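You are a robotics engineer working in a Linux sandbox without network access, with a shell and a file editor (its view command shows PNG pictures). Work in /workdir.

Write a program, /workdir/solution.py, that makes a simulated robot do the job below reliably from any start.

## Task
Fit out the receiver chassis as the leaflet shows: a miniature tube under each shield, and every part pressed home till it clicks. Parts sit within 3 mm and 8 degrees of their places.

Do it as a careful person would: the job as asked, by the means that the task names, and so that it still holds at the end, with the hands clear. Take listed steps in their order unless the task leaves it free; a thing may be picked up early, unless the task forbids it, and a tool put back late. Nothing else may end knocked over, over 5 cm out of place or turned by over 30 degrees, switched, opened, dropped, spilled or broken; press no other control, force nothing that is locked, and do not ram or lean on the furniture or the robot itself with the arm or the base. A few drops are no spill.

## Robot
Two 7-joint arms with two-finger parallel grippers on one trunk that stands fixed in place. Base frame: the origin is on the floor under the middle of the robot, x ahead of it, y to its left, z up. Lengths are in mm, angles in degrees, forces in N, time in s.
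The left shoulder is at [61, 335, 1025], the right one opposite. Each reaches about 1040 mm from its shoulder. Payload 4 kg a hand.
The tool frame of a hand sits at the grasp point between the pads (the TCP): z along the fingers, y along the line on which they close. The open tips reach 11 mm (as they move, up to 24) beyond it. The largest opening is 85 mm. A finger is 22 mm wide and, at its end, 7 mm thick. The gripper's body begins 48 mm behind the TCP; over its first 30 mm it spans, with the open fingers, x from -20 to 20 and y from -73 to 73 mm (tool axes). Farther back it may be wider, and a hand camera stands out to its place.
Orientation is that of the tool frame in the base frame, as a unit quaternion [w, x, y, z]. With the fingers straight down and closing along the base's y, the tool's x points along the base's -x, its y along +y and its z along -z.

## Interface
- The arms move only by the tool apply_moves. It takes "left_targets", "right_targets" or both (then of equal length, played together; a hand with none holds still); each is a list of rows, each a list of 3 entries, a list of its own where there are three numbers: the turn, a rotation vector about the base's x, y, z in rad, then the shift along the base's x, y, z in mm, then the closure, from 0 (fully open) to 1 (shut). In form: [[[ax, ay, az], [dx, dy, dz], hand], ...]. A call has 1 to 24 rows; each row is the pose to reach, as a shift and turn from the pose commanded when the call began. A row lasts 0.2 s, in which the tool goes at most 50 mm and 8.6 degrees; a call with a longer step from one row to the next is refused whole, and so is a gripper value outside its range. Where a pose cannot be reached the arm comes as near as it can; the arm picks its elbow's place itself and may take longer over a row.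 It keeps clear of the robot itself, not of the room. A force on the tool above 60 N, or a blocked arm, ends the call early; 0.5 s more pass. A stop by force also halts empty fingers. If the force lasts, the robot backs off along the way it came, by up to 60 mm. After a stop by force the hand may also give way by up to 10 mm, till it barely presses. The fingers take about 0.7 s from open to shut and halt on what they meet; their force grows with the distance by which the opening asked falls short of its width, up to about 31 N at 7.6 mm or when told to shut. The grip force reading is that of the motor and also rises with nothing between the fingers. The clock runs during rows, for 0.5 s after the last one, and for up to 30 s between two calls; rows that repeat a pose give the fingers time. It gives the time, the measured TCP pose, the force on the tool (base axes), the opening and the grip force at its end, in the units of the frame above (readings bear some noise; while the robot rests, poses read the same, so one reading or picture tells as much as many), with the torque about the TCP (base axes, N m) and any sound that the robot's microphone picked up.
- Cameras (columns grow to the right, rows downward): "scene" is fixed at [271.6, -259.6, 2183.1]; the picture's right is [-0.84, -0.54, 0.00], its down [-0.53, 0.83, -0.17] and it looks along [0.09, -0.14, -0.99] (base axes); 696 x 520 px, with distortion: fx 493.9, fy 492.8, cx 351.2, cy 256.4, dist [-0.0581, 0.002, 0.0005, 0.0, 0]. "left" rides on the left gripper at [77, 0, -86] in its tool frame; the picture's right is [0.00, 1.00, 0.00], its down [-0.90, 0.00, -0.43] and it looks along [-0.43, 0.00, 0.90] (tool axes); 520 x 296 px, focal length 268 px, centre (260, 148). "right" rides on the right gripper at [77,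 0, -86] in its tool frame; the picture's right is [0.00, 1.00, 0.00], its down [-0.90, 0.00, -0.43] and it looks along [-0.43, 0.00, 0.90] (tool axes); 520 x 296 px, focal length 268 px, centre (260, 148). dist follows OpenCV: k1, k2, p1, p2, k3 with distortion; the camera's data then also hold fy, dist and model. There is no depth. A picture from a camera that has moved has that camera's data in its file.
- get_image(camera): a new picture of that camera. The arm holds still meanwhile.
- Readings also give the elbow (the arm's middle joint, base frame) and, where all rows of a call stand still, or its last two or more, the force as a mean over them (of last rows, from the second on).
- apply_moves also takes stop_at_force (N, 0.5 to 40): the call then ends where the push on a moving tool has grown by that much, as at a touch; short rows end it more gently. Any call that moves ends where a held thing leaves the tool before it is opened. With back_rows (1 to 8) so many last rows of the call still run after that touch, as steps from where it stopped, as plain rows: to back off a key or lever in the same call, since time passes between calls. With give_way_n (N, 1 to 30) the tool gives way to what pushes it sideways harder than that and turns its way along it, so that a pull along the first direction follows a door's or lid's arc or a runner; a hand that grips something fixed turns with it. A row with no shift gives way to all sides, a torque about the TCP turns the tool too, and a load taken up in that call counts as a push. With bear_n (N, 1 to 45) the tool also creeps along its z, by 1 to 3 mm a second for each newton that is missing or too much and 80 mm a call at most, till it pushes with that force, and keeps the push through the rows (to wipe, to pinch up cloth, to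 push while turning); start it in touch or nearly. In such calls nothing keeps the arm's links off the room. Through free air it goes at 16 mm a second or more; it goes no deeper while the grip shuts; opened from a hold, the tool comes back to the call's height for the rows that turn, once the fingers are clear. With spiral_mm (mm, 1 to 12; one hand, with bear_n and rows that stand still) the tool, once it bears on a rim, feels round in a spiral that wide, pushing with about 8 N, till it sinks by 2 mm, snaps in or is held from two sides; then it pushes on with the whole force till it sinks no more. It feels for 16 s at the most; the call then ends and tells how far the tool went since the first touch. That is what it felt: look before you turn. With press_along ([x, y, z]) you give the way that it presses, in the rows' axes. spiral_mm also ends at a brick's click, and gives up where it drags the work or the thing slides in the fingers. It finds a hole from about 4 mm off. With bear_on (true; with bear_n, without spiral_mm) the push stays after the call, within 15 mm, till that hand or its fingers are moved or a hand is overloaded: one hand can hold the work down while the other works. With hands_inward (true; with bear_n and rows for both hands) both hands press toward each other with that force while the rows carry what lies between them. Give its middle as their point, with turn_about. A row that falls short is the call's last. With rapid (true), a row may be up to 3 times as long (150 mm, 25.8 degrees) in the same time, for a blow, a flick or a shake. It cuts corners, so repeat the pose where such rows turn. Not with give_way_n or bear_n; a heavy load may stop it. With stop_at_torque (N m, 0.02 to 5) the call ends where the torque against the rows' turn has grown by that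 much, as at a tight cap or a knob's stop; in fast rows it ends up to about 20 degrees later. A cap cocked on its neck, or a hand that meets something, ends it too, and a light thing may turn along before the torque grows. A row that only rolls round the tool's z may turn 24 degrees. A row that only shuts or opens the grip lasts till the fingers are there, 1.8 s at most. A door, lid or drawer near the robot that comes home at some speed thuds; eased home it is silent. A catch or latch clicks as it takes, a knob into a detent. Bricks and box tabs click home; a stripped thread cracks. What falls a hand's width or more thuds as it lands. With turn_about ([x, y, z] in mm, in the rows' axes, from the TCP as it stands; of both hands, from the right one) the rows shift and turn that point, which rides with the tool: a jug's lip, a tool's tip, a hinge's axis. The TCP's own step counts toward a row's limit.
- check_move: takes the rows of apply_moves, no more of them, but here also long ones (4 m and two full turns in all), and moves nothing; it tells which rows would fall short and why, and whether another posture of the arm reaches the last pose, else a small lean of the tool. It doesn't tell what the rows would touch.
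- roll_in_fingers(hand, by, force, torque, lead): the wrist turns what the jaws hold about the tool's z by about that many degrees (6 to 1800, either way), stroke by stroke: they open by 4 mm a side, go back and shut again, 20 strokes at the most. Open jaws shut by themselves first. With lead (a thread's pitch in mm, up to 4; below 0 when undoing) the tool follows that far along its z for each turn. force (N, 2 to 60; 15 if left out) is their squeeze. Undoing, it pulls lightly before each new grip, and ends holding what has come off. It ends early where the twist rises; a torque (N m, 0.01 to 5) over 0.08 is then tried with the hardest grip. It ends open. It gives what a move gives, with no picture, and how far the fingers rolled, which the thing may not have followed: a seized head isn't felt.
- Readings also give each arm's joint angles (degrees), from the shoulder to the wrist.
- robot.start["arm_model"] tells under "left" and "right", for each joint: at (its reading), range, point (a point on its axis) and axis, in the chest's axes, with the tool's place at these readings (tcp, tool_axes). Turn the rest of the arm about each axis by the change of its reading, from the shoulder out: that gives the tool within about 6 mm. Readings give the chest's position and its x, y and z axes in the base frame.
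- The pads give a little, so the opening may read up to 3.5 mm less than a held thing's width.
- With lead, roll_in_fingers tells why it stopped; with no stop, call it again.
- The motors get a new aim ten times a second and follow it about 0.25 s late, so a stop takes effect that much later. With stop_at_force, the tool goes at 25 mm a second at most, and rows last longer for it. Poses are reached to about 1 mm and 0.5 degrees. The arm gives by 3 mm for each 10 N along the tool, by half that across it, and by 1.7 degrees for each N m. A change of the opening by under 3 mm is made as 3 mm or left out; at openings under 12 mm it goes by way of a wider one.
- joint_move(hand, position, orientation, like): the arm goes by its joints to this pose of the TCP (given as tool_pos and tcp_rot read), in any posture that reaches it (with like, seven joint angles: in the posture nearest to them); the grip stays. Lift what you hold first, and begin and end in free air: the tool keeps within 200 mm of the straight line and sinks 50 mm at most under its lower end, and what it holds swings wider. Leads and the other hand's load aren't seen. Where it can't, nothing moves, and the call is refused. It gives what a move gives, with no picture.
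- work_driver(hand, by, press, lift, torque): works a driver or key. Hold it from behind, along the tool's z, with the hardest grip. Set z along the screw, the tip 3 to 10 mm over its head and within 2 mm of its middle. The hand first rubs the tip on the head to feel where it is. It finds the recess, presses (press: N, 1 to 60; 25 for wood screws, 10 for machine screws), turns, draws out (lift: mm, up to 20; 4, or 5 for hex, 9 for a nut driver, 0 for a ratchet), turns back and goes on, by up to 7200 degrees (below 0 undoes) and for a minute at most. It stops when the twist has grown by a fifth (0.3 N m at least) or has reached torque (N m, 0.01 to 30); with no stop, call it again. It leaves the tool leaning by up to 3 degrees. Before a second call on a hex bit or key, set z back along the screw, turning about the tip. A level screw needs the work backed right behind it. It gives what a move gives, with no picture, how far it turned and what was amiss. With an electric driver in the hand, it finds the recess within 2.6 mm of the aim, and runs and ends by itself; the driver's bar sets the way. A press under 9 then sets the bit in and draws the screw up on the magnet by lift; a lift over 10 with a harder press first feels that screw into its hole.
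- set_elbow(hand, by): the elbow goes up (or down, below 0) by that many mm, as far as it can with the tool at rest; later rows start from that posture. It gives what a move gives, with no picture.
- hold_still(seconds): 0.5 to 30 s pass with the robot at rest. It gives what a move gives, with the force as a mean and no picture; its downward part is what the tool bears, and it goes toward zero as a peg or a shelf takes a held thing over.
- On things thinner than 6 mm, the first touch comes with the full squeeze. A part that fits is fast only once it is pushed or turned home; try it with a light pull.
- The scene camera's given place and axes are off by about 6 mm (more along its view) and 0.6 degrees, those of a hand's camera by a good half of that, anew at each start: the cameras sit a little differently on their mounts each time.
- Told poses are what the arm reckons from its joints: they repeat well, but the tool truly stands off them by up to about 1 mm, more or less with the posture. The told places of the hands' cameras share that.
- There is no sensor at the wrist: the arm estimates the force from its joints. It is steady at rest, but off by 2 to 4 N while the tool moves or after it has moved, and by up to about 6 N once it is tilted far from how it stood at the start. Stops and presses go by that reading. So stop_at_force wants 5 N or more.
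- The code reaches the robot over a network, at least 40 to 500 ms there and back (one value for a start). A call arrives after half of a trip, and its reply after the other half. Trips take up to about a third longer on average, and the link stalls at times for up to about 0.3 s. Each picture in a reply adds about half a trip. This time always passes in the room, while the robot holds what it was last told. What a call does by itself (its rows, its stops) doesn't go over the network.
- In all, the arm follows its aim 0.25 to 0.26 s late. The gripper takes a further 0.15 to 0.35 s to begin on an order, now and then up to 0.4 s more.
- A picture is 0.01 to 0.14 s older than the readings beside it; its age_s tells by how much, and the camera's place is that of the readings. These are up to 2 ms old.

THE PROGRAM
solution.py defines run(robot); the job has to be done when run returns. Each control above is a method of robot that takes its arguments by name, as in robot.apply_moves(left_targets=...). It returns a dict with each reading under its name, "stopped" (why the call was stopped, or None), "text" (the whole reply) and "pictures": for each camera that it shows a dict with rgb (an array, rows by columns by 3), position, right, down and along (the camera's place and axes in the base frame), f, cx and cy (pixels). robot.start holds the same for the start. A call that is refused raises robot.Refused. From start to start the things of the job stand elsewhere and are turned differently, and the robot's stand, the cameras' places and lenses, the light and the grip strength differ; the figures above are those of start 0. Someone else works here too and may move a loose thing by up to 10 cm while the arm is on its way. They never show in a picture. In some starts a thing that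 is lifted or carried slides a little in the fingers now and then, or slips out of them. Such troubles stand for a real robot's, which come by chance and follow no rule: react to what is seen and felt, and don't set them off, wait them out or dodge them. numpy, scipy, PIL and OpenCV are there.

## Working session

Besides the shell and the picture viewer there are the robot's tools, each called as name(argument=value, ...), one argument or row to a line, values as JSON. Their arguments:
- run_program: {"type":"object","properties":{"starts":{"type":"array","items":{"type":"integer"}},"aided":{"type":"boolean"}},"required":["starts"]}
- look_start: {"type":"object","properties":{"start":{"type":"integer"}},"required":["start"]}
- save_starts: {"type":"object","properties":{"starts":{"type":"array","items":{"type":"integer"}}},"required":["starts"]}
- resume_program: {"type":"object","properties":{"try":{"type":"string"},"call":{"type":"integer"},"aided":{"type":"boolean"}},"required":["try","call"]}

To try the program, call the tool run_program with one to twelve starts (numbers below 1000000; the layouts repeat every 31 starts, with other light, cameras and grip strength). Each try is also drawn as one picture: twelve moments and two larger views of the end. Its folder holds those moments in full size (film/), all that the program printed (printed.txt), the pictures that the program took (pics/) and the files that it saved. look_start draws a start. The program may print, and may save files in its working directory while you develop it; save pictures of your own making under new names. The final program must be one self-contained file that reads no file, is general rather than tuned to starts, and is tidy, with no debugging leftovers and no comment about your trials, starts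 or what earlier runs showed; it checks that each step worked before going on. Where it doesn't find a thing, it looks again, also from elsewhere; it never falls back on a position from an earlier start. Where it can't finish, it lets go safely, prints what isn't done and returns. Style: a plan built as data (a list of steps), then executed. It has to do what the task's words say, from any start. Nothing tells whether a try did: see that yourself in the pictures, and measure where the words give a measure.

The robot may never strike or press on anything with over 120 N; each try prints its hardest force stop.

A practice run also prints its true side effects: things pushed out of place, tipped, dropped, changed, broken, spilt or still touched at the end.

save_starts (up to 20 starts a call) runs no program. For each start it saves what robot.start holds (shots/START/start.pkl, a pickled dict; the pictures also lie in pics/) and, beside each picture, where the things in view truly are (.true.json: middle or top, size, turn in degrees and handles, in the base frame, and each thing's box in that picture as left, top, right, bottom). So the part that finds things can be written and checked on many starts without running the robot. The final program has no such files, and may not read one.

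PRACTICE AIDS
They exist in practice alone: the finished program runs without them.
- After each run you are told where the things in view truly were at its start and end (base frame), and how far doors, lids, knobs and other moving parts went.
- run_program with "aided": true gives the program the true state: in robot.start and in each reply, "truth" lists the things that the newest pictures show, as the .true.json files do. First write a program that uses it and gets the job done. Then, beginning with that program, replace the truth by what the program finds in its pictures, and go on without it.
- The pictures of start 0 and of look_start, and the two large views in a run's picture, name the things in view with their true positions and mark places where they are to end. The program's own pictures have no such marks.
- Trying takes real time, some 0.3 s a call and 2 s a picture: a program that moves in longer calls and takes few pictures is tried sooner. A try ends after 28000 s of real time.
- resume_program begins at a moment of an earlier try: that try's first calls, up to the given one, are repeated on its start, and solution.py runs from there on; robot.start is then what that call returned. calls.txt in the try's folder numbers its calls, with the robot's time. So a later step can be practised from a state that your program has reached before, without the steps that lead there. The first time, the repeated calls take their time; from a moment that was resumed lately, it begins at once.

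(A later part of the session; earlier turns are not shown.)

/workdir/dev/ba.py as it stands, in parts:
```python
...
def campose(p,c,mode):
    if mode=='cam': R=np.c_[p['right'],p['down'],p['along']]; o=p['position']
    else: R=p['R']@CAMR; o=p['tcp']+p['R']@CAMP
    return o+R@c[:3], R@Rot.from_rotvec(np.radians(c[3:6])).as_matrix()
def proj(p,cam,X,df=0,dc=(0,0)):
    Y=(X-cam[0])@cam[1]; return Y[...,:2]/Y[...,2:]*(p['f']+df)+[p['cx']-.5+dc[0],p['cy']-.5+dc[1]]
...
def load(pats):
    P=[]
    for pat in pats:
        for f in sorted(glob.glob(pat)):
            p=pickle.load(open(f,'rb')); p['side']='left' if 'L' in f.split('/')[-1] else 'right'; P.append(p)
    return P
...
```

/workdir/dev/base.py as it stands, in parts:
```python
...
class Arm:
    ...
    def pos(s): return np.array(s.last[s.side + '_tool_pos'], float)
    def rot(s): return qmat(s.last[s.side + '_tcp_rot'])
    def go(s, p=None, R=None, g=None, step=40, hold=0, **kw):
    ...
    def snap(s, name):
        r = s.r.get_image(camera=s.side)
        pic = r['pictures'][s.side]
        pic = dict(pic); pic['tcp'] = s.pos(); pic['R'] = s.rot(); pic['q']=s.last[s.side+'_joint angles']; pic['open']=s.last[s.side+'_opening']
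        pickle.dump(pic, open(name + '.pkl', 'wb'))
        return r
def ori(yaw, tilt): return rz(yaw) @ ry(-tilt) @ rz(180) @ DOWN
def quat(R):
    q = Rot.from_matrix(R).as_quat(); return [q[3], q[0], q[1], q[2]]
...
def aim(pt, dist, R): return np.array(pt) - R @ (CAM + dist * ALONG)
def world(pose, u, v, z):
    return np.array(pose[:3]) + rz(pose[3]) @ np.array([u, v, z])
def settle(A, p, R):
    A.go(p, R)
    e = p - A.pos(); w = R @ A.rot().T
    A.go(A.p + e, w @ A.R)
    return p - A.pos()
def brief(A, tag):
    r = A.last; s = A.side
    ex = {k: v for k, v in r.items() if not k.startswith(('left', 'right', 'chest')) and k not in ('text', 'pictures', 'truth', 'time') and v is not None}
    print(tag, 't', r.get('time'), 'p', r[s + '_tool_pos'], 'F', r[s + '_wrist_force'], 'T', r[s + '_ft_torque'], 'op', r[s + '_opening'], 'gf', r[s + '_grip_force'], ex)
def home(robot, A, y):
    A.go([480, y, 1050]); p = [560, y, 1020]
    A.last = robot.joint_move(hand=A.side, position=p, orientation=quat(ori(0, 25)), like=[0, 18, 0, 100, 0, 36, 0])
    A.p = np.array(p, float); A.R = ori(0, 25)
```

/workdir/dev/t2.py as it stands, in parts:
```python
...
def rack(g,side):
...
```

View /workdir/v/a.png

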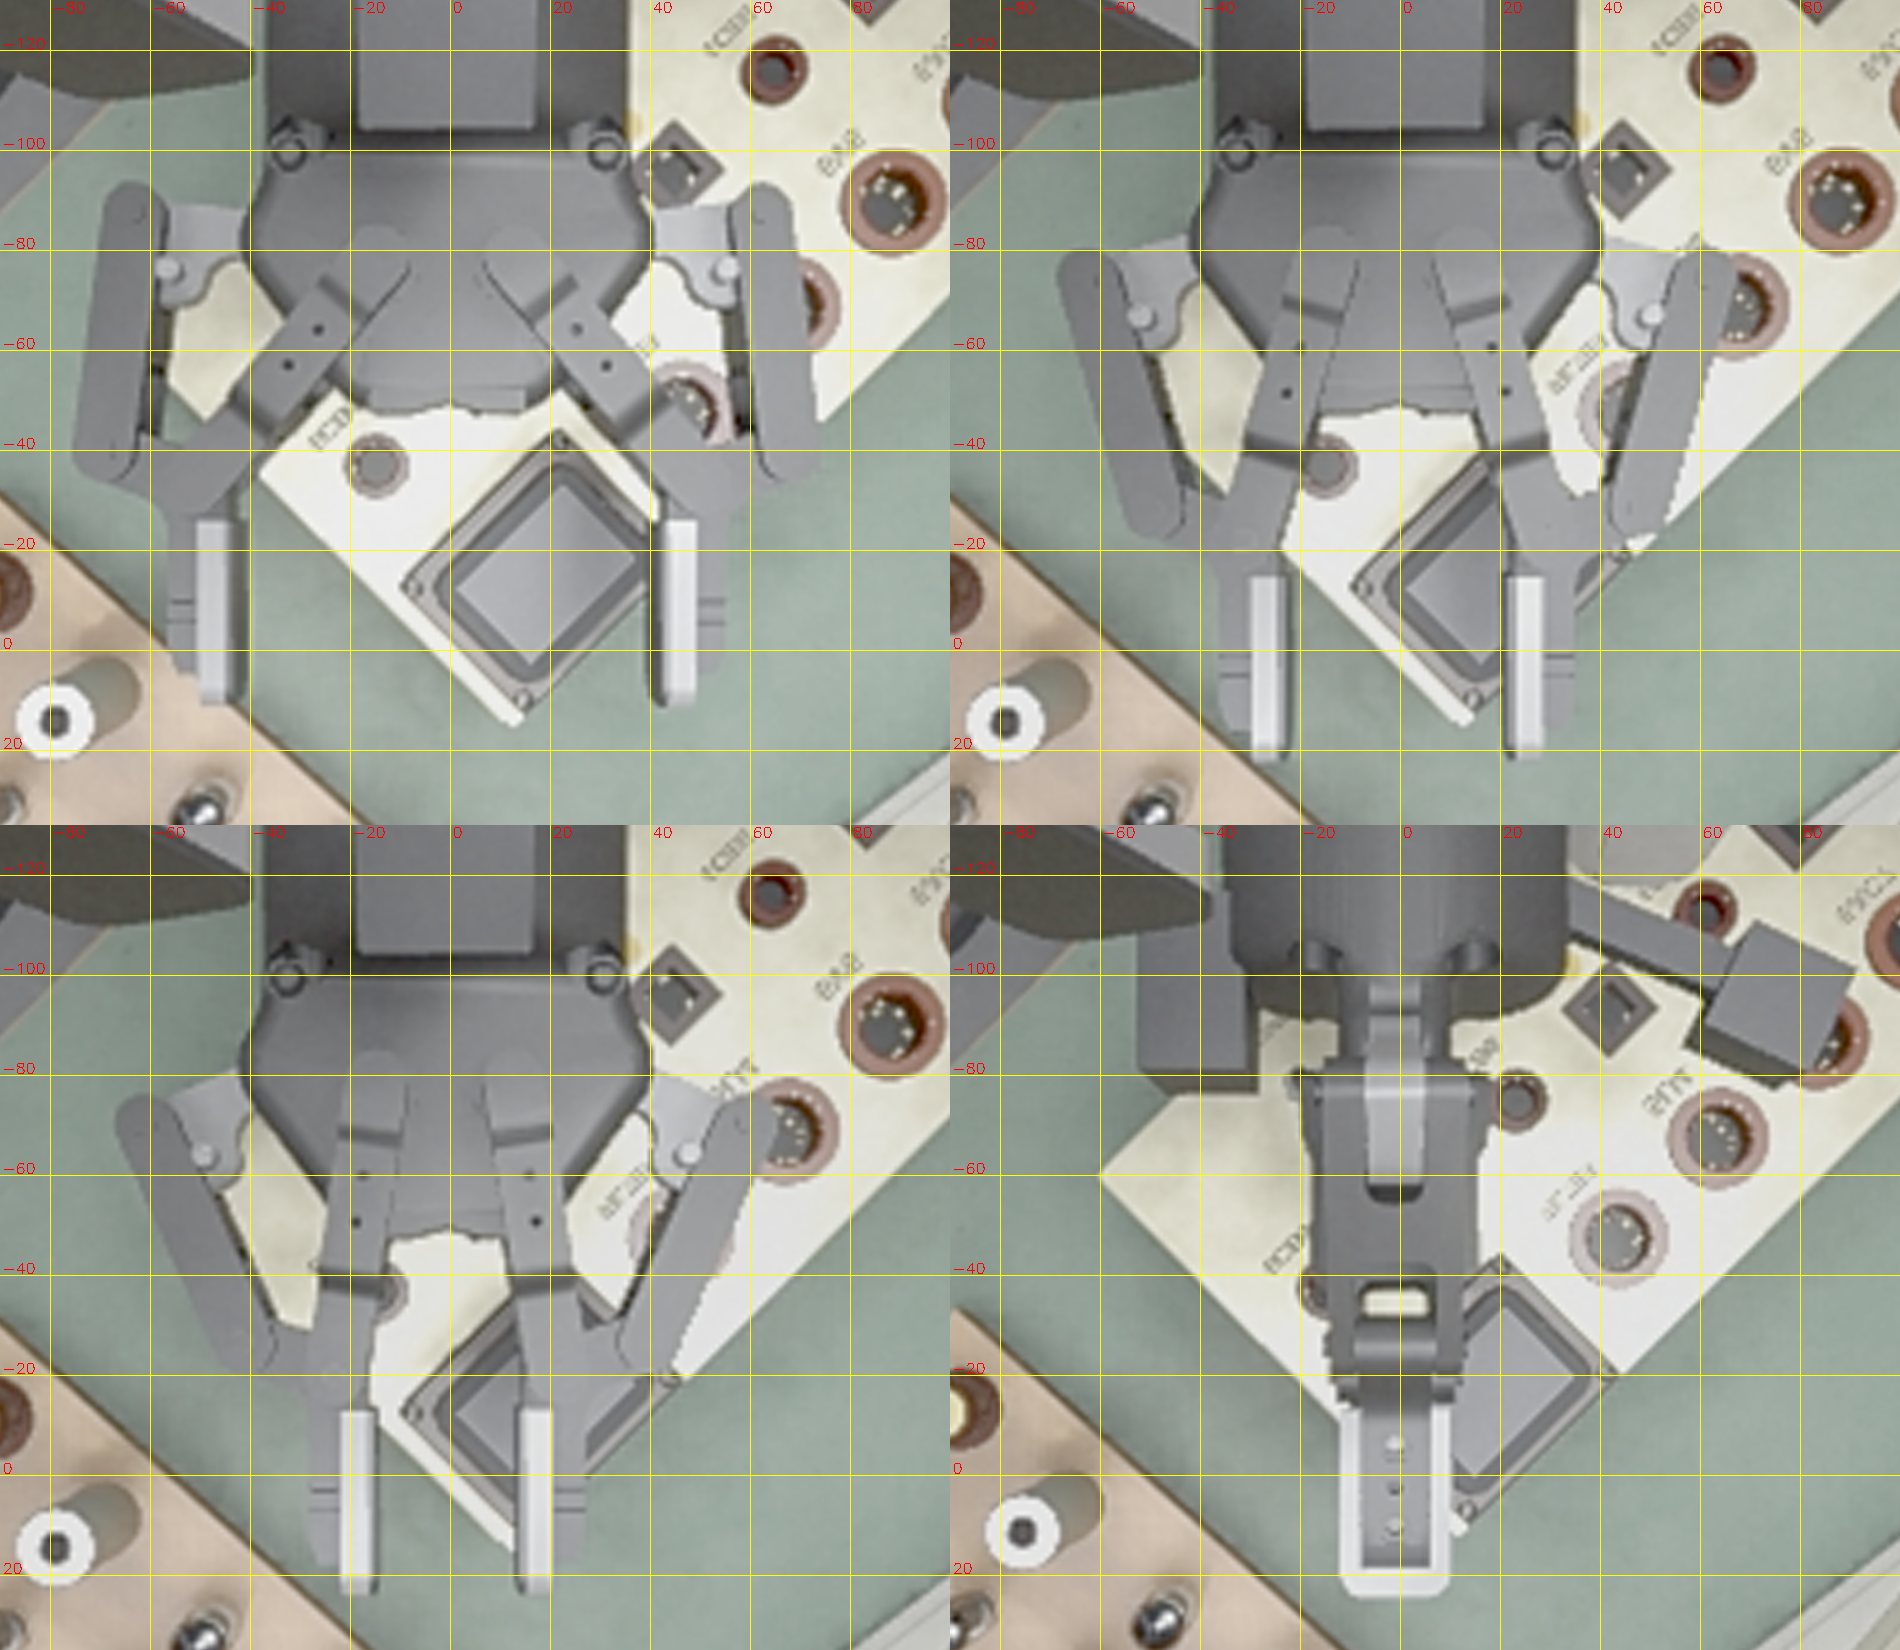

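```bash
cd /workdir; cat > dev/e5.py <<'EOF'
CH = (659.5, -165.7, 788.1, -0.03); RL = (696.3, 110.3, 754.7, -3.2); RR = (676.6, -413.7, 755.2, -2.3)
def run(robot):
    R = Arm(robot, 'right'); L = Arm(robot, 'left')
    home(robot, L, 400); home(robot, R, -330)
    def job(A, name, rack, ru, rv, dia, gh, zg, phi, tilt):
        R0 = ori(rack[3] + phi, tilt); base = world(rack, ru, rv, 0); p0 = base + [0, 0, gh] - R0[:, 2] * zg
        g = 1 - (dia + 7) / 85
        A.go([p0[0], p0[1], 930], R0, g=g)
        settle(A, p0 + [0, 0, 45], R0); A.go(A.p - [0, 0, 45], step=15)
        A.go(g=1.0); brief(A, name); pg = A.p.copy(); Rg = A.R.copy()
        bt = A.rot().T @ (base - A.pos()); at = A.rot().T @ np.array([0, 0, 1.])
        A.go(A.p + [0, 0, 25], step=8); A.go([A.p[0], A.p[1], 940], step=30)
        A.go([700, -60, 960], ori(40, 50)); A.go([700, -20, 950], ori(45, 90 + tilt), hold=2)
        b = A.pos() + A.rot() @ bt; ax = A.rot() @ at
        L.go(aim(b + 15 * ax, 215, ori(-45, 25)), ori(-45, 25), hold=2); L.snap('pL_' + name)
        pickle.dump((b, ax), open(name + '.pk', 'wb'))
        L.go([600, 330, 1100], ori(-20, 25))
        A.go([700, -60, 960], ori(40, 50)); A.go([pg[0], pg[1], 940], Rg)
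        A.last = robot.joint_move(hand=A.side, position=list(A.p), orientation=quat(A.R), like=[0, 40, 0, 80, 0, 36, 0])
        settle(A, pg + [0, 0, 20], Rg); A.go(A.p - [0, 0, 20], step=4); brief(A, ' back')
        A.go(g=g); A.go([A.p[0], A.p[1], 930], step=25)
    L.go([600, 330, 1100], ori(-20, 25))
    job(R, 'short', RR, 104, -25, 28, 48, 18, 0, 25)
    job(R, 'cap', RR, 104, 25, 34, 58, 18, 0, 25)
    job(R, 'mini', RR, 0, 25, 18, 32, 18, 0, 20)
    job(R, 'shield', RR, 0, -25, 26, 44, 18, 0, 20)
    job(R, 'can', RR, 52, 25, 22, 42, 18, 0, 20)
    job(R, 'knob', RR, -104, 25, 25, 12, 19, 0, 15)
    job(R, 'tall', RL, 104, 25, 34, 66, 18, 20, 38)
    job(R, 'red', RL, 52, -25, 26, 42, 18, 10, 32)
EOF
cat dev/base.py dev/e5.py > solution.py
```

```text
(no output)
```

run_program(
  starts=[0],
)

```text
start 0: the program ran to its end; ended at 296 s after 165 calls; force stops 0; side effects: none; picture: runs/008_start0/film.png
truly, at the start (base frame, mm): filter capacitor middle [782.0, -393.0, 784.0], turned -92.0 degrees; tall glass tube middle [802.0, 130.0, 793.0], turned -93.0 degrees; short glass tube middle [780.0, -443.0, 782.0], turned -92.0 degrees; black metal tube middle [799.0, 80.0, 776.0], turned -93.0 degrees; red metal tube middle [747.0, 83.0, 776.0], turned -93.0 degrees; miniature tube middle [646.0, 138.0, 775.0], turned -93.0 degrees; tube shield middle [643.0, 88.0, 783.0], turned -93.0 degrees; miniature tube middle [695.0, 85.0, 775.0], turned -93.0 degrees; tube shield middle [698.0, 135.0, 783.0], turned -93.0 degrees; miniature tube middle [624.0, -436.0, 775.0], turned -92.0 degrees; tube shield middle [626.0, -386.0, 783.0], turned -92.0 degrees; miniature tube middle [678.0, -388.0, 775.0], turned -92.0 degrees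; tube shield middle [676.0, -438.0, 783.0], turned -92.0 degrees; red coil can middle [730.0, -391.0, 777.0], turned -92.0 degrees; yellow coil can middle [750.0, 132.0, 777.0], turned -93.0 degrees; green coil can middle [728.0, -441.0, 777.0], turned -92.0 degrees
truly, at the end (base frame, mm): filter capacitor middle [782.0, -392.0, 784.0], turned -93.0 degrees; tall glass tube middle [801.0, 130.0, 793.0], turned -94.0 degrees; short glass tube middle [780.0, -442.0, 782.0], turned -92.0 degrees; black metal tube middle [799.0, 80.0, 776.0], turned -93.0 degrees; red metal tube middle [748.0, 83.0, 776.0], turned -93.0 degrees; miniature tube middle [646.0, 138.0, 775.0], turned -93.0 degrees; tube shield middle [643.0, 88.0, 783.0], turned -93.0 degrees; miniature tube middle [695.0, 85.0, 775.0], turned -93.0 degrees; tube shield middle [698.0, 135.0, 783.0], turned -93.0 degrees; miniature tube middle [624.0, -436.0, 775.0], turned -92.0 degrees; tube shield middle [626.0, -386.0, 783.0], turned -92.0 degrees; miniature tube middle [677.0, -389.0, 775.0], turned -92.0 degrees; tube shield middle [675.0, -439.0, 783.0], turned -93.0 degrees; red coil can middle [730.0, -390.0, 777.0], turned -92.0 degrees; yellow coil can middle [750.0, 132.0, 777.0], turned -93.0 degrees; green coil can middle [728.0, -441.0, 777.0], turned -92.0 degrees
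short t 32.5 p [772.1, -441.9, 819.7] F [-0.2, 2.1, -0.3] T [-0.31, -0.13, -0.11] op 28.0 gf 30.7 {}
 back t 57.0 p [772.0, -441.6, 819.9] F [0.0, 1.4, 3.2] T [-0.09, -0.11, -0.07] op 28.0 gf 31.0 {}
cap t 66.7 p [774.1, -391.9, 829.2] F [0.2, 2.1, 0.0] T [-0.35, -0.18, -0.14] op 34.3 gf 30.7 {}
 back t 89.8 p [774.5, -391.2, 829.6] F [-0.6, 1.9, 1.5] T [-0.3, -0.04, -0.11] op 34.3 gf 30.9 {}
mini t 100.2 p [671.7, -388.5, 804.5] F [-0.9, 1.1, 0.3] T [-0.09, -0.11, 0.02] op 17.8 gf 30.3 {}
 back t 124.2 p [671.3, -388.1, 804.5] F [-1.0, 0.7, 1.6] T [-0.12, -0.3, 0.14] op 17.8 gf 31.1 {}
shield t 132.9 p [669.7, -438.1, 815.4] F [0.1, 1.9, 1.1] T [-0.28, 0.06, 0.0] op 25.5 gf 30.4 {}
 back t 157.3 p [668.7, -438.8, 816.6] F [-0.9, 0.6, 0.7] T [-0.08, -0.07, 0.14] op 25.5 gf 31.2 {}
can t 165.5 p [723.4, -390.9, 814.3] F [0.0, 1.6, -0.9] T [-0.16, -0.06, -0.07] op 22.0 gf 31.4 {}
 back t 188.6 p [723.5, -390.7, 814.7] F [0.2, 1.3, 0.9] T [-0.19, -0.11, 0.08] op 22.0 gf 30.5 {}
knob t 199.7 p [568.5, -384.0, 784.6] F [0.2, 1.1, 1.0] T [-0.21, 0.08, -0.01] op 24.1 gf 30.7 {}
 back t 224.9 p [569.4, -383.7, 784.7] F [1.2, 1.2, -0.2] T [-0.26, 0.09, 0.01] op 24.1 gf 30.9 {}
tall t 235.6 p [791.1, 126.3, 835.1] F [-0.9, 1.4, -0.2] T [-0.18, -0.17, 0.01] op 34.3 gf 30.7 {}
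STOP stopped in row 11 (right hand): the arm was blocked; the commanded pose is now the measured one
 back t 260.7 p [790.3, 126.4, 835.1] F [-1.3, 2.8, 1.8] T [-0.28, -0.18, -0.1] op 34.3 gf 31.2 {'stops so far': 1}
red t 269.5 p [737.4, 81.1, 811.5] F [-0.3, 1.5, -1.0] T [-0.01, -0.19, -0.05] op 25.9 gf 30.2 {'stops so far': 1}
 back t 292.8 p [737.9, 81.2, 812.0] F [0.4, 0.3, 1.2] T [-0.08, 0.18, 0.13] op 25.9 gf 31.1 {'stops so far': 1}
```

```bash
cd /workdir; cat > dev/t5.py <<'EOF'
import sys; sys.path.insert(0,'dev')
from ba import *
cl=np.array([ 3.6,  3.3, -6.8, -0.2, -0.24,  0.02])
ims=[]
for n in 'short cap mini shield can knob tall red'.split():
    p=pickle.load(open(f'runs/008_start0/pL_{n}.pkl','rb')); b,ax=pickle.load(open(f'runs/008_start0/{n}.pk','rb'))
    cam=campose(p,cl,'tool'); S=8
    e=np.cross(ax,cam[0]-b); e/=np.linalg.norm(e)
    a,z=np.meshgrid(np.arange(-30,30,1/S),np.arange(95,-20,-1/S))
    uv=proj(p,cam,b+a[...,None]*e+z[...,None]*ax).astype(np.float32)
    im=cv2.remap((255*(p['rgb'][:,:,::-1]/255.)**.55).astype(np.uint8),uv[...,0],uv[...,1],cv2.INTER_CUBIC)
    for k in range(-20,30,10):
        cv2.line(im,((k+30)*S,0),((k+30)*S,2000),(0,255,255),1); cv2.putText(im,str(k),((k+30)*S+2,12),0,.5,(0,0,255))
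    for k in range(-10,95,10):
        cv2.line(im,(0,(95-k)*S),(2000,(95-k)*S),(0,255,255),1); cv2.putText(im,str(k),(2,(95-k)*S-2),0,.5,(0,0,255))
    ims.append(im)
cv2.imwrite('v/a.png',np.vstack([np.hstack(ims[:4]),np.hstack(ims[4:])]))
EOF
python3 dev/t5.py
```

```text
(no output)
```

View /workdir/v/a.png

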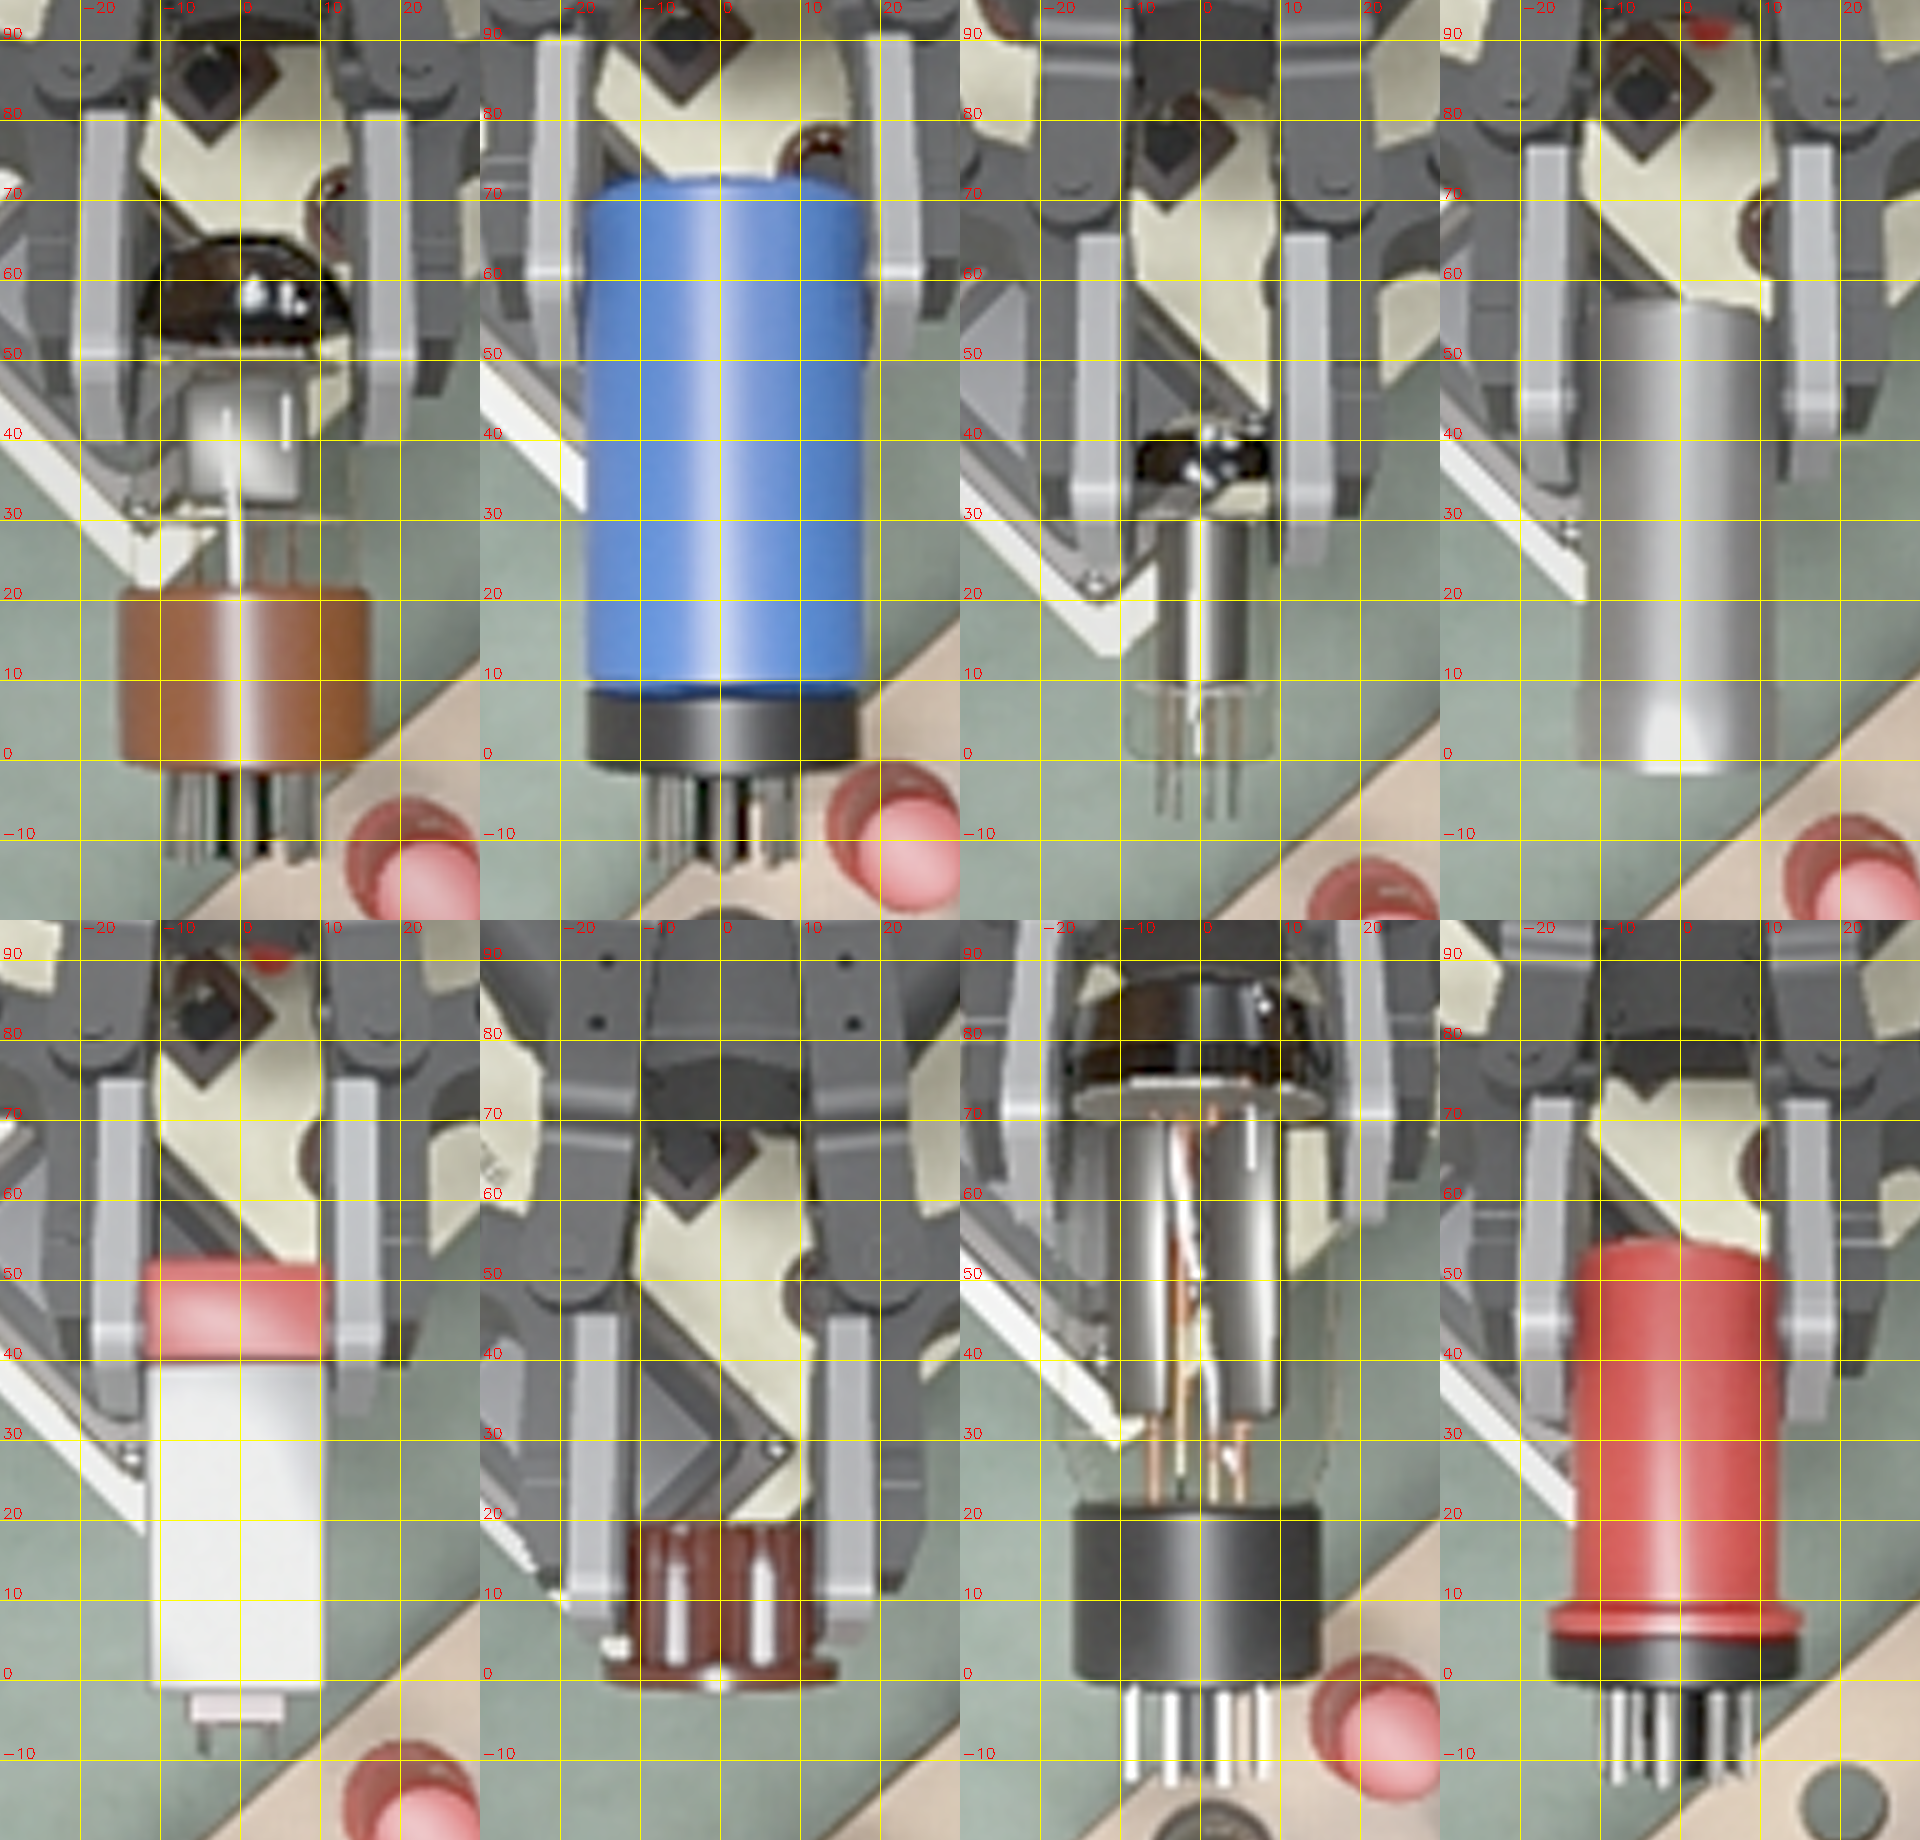

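```bash
cd /workdir; ls; ls dev runs shots | head -100; cat dev/base.py; cat dev/kin.py
```

```text
dev
pics
runs
shots
solution.py
start0
v
dev:
ba.py
base.py
e1.py
e2.py
e3.py
e4.py
e5.py
kin.py
t1.py
t2.py
t3.py
t4.py
t5.py
tri.py
view.py

runs:
002_start1
004_start0
005_start0
006_start0
007_start0
008_start0

shots:
0
1
10
11
12
13
14
15
16
17
18
19
2
20
21
22
23
24
25
26
27
28
29
3
30
4
5
6
7
8
9
import numpy as np, pickle, time
from scipy.spatial.transform import Rotation as Rot

DOWN = np.array([[-1., 0, 0], [0, 1, 0], [0, 0, -1]])
def rz(d): return Rot.from_euler('z', d, degrees=True).as_matrix()
def ry(d): return Rot.from_euler('y', d, degrees=True).as_matrix()
def rx(d): return Rot.from_euler('x', d, degrees=True).as_matrix()
def qmat(q): return Rot.from_quat([q[1], q[2], q[3], q[0]]).as_matrix()

class Arm:
    def __init__(s, robot, side):
        s.r = robot; s.side = side; s.last = robot.start
        s.p = np.array(s.last[side + '_tool_pos'], float); s.R = qmat(s.last[side + '_tcp_rot']); s.g = 1 - s.last[side+'_opening']/85
        s.g = min(1,max(0,s.g))
    def pos(s): return np.array(s.last[s.side + '_tool_pos'], float)
    def rot(s): return qmat(s.last[s.side + '_tcp_rot'])
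    def go(s, p=None, R=None, g=None, step=40, hold=0, **kw):
        p = s.p if p is None else np.array(p, float); R = s.R if R is None else R
        if g is not None: s.g = g
        while True:
            d = p - s.p; w = Rot.from_matrix(R @ s.R.T).as_rotvec()
            n = max(1, int(np.ceil(max(np.linalg.norm(d) / step, np.degrees(np.linalg.norm(w)) / 8))))
            m = min(n, 24 - hold)
            rows = [[list(w * (i + 1) / n), list(d * (i + 1) / n), s.g] for i in range(m)]
            rows += [rows[-1]] * hold
            s.last = s.r.apply_moves(**{s.side + '_targets': rows}, **kw)
            if s.last['stopped']:
                print('STOP', s.last['stopped']); s.p = s.pos(); s.R = s.rot(); return s.last
            s.p = s.p + d * m / n; s.R = Rot.from_rotvec(w * m / n).as_matrix() @ s.R
            if m == n: return s.last
    def snap(s, name):
        r = s.r.get_image(camera=s.side)
        pic = r['pictures'][s.side]
        pic = dict(pic); pic['tcp'] = s.pos(); pic['R'] = s.rot(); pic['q']=s.last[s.side+'_joint angles']; pic['open']=s.last[s.side+'_opening']
        pickle.dump(pic, open(name + '.pkl', 'wb'))
        return r
def ori(yaw, tilt): return rz(yaw) @ ry(-tilt) @ rz(180) @ DOWN
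def quat(R):
    q = Rot.from_matrix(R).as_quat(); return [q[3], q[0], q[1], q[2]]
CAM = np.array([77., 0, -85.5]); ALONG = np.array([-.43, 0, .903])
def aim(pt, dist, R): return np.array(pt) - R @ (CAM + dist * ALONG)
def world(pose, u, v, z):
    return np.array(pose[:3]) + rz(pose[3]) @ np.array([u, v, z])
def settle(A, p, R):
    A.go(p, R)
    e = p - A.pos(); w = R @ A.rot().T
    A.go(A.p + e, w @ A.R)
    return p - A.pos()
def brief(A, tag):
    r = A.last; s = A.side
    ex = {k: v for k, v in r.items() if not k.startswith(('left', 'right', 'chest')) and k not in ('text', 'pictures', 'truth', 'time') and v is not None}
    print(tag, 't', r.get('time'), 'p', r[s + '_tool_pos'], 'F', r[s + '_wrist_force'], 'T', r[s + '_ft_torque'], 'op', r[s + '_opening'], 'gf', r[s + '_grip_force'], ex)
def home(robot, A, y):
    A.go([480, y, 1050]); p = [560, y, 1020]
    A.last = robot.joint_move(hand=A.side, position=p, orientation=quat(ori(0, 25)), like=[0, 18, 0, 100, 0, 36, 0])
    A.p = np.array(p, float); A.R = ori(0, 25)
import numpy as np, pickle
from scipy.spatial.transform import Rotation as Rot
from scipy.optimize import least_squares
exec(open('/workdir/dev/base.py').read())
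ST=pickle.load(open('/workdir/shots/0/start.pkl','rb'))
def fk(side,q,st=ST):
    m=st['arm_model'][side]; R=np.eye(3); t=np.zeros(3); pts=[]
    for i in range(7):
        a=np.array(m['axis'][i]); a/=np.linalg.norm(a); p=np.array(m['point'][i])
        pts.append(R@p+t)
        Ri=Rot.from_rotvec(a*np.radians(q[i]-m['at'][i])).as_matrix()
        t=t+R@(p-Ri@p); R=R@Ri
    c=np.array(st['chest position'])
    return R@np.array(m['tcp'])+t+c, R@np.array(m['tool_axes']).T, np.array(pts)+c
def ik(side,p,R,q0):
    def f(q):
        pp,RR,_=fk(side,q); return np.r_[pp-p,200*Rot.from_matrix(RR@R.T).as_rotvec(),0.01*(q-q0)]
    rg=np.array(ST['arm_model'][side]['range'])
    s=least_squares(f,np.array(q0,float),bounds=(rg[:,0],rg[:,1])); return s.x,np.linalg.norm(s.fun[:6])
def ori(yaw,tilt): return rz(yaw)@ry(-tilt)@rz(180)@DOWN
if __name__=='__main__':
    np.set_printoptions(precision=1,suppress=True)
    for side,p in (('right',[600,-330,980]),('left',[600,200,980]),('right',[700,-150,950]),('right',[800,-420,900])):
        q,e=ik(side,np.array(p),ori(0,25),[0,30,0,80,0,50,0]); print(side,p,q,e,fk(side,q)[2][3])
    print(fk('right',[40.5, 67.4, 86.3, 47.9, -74.4, 77.7, -171.5])[0])
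```

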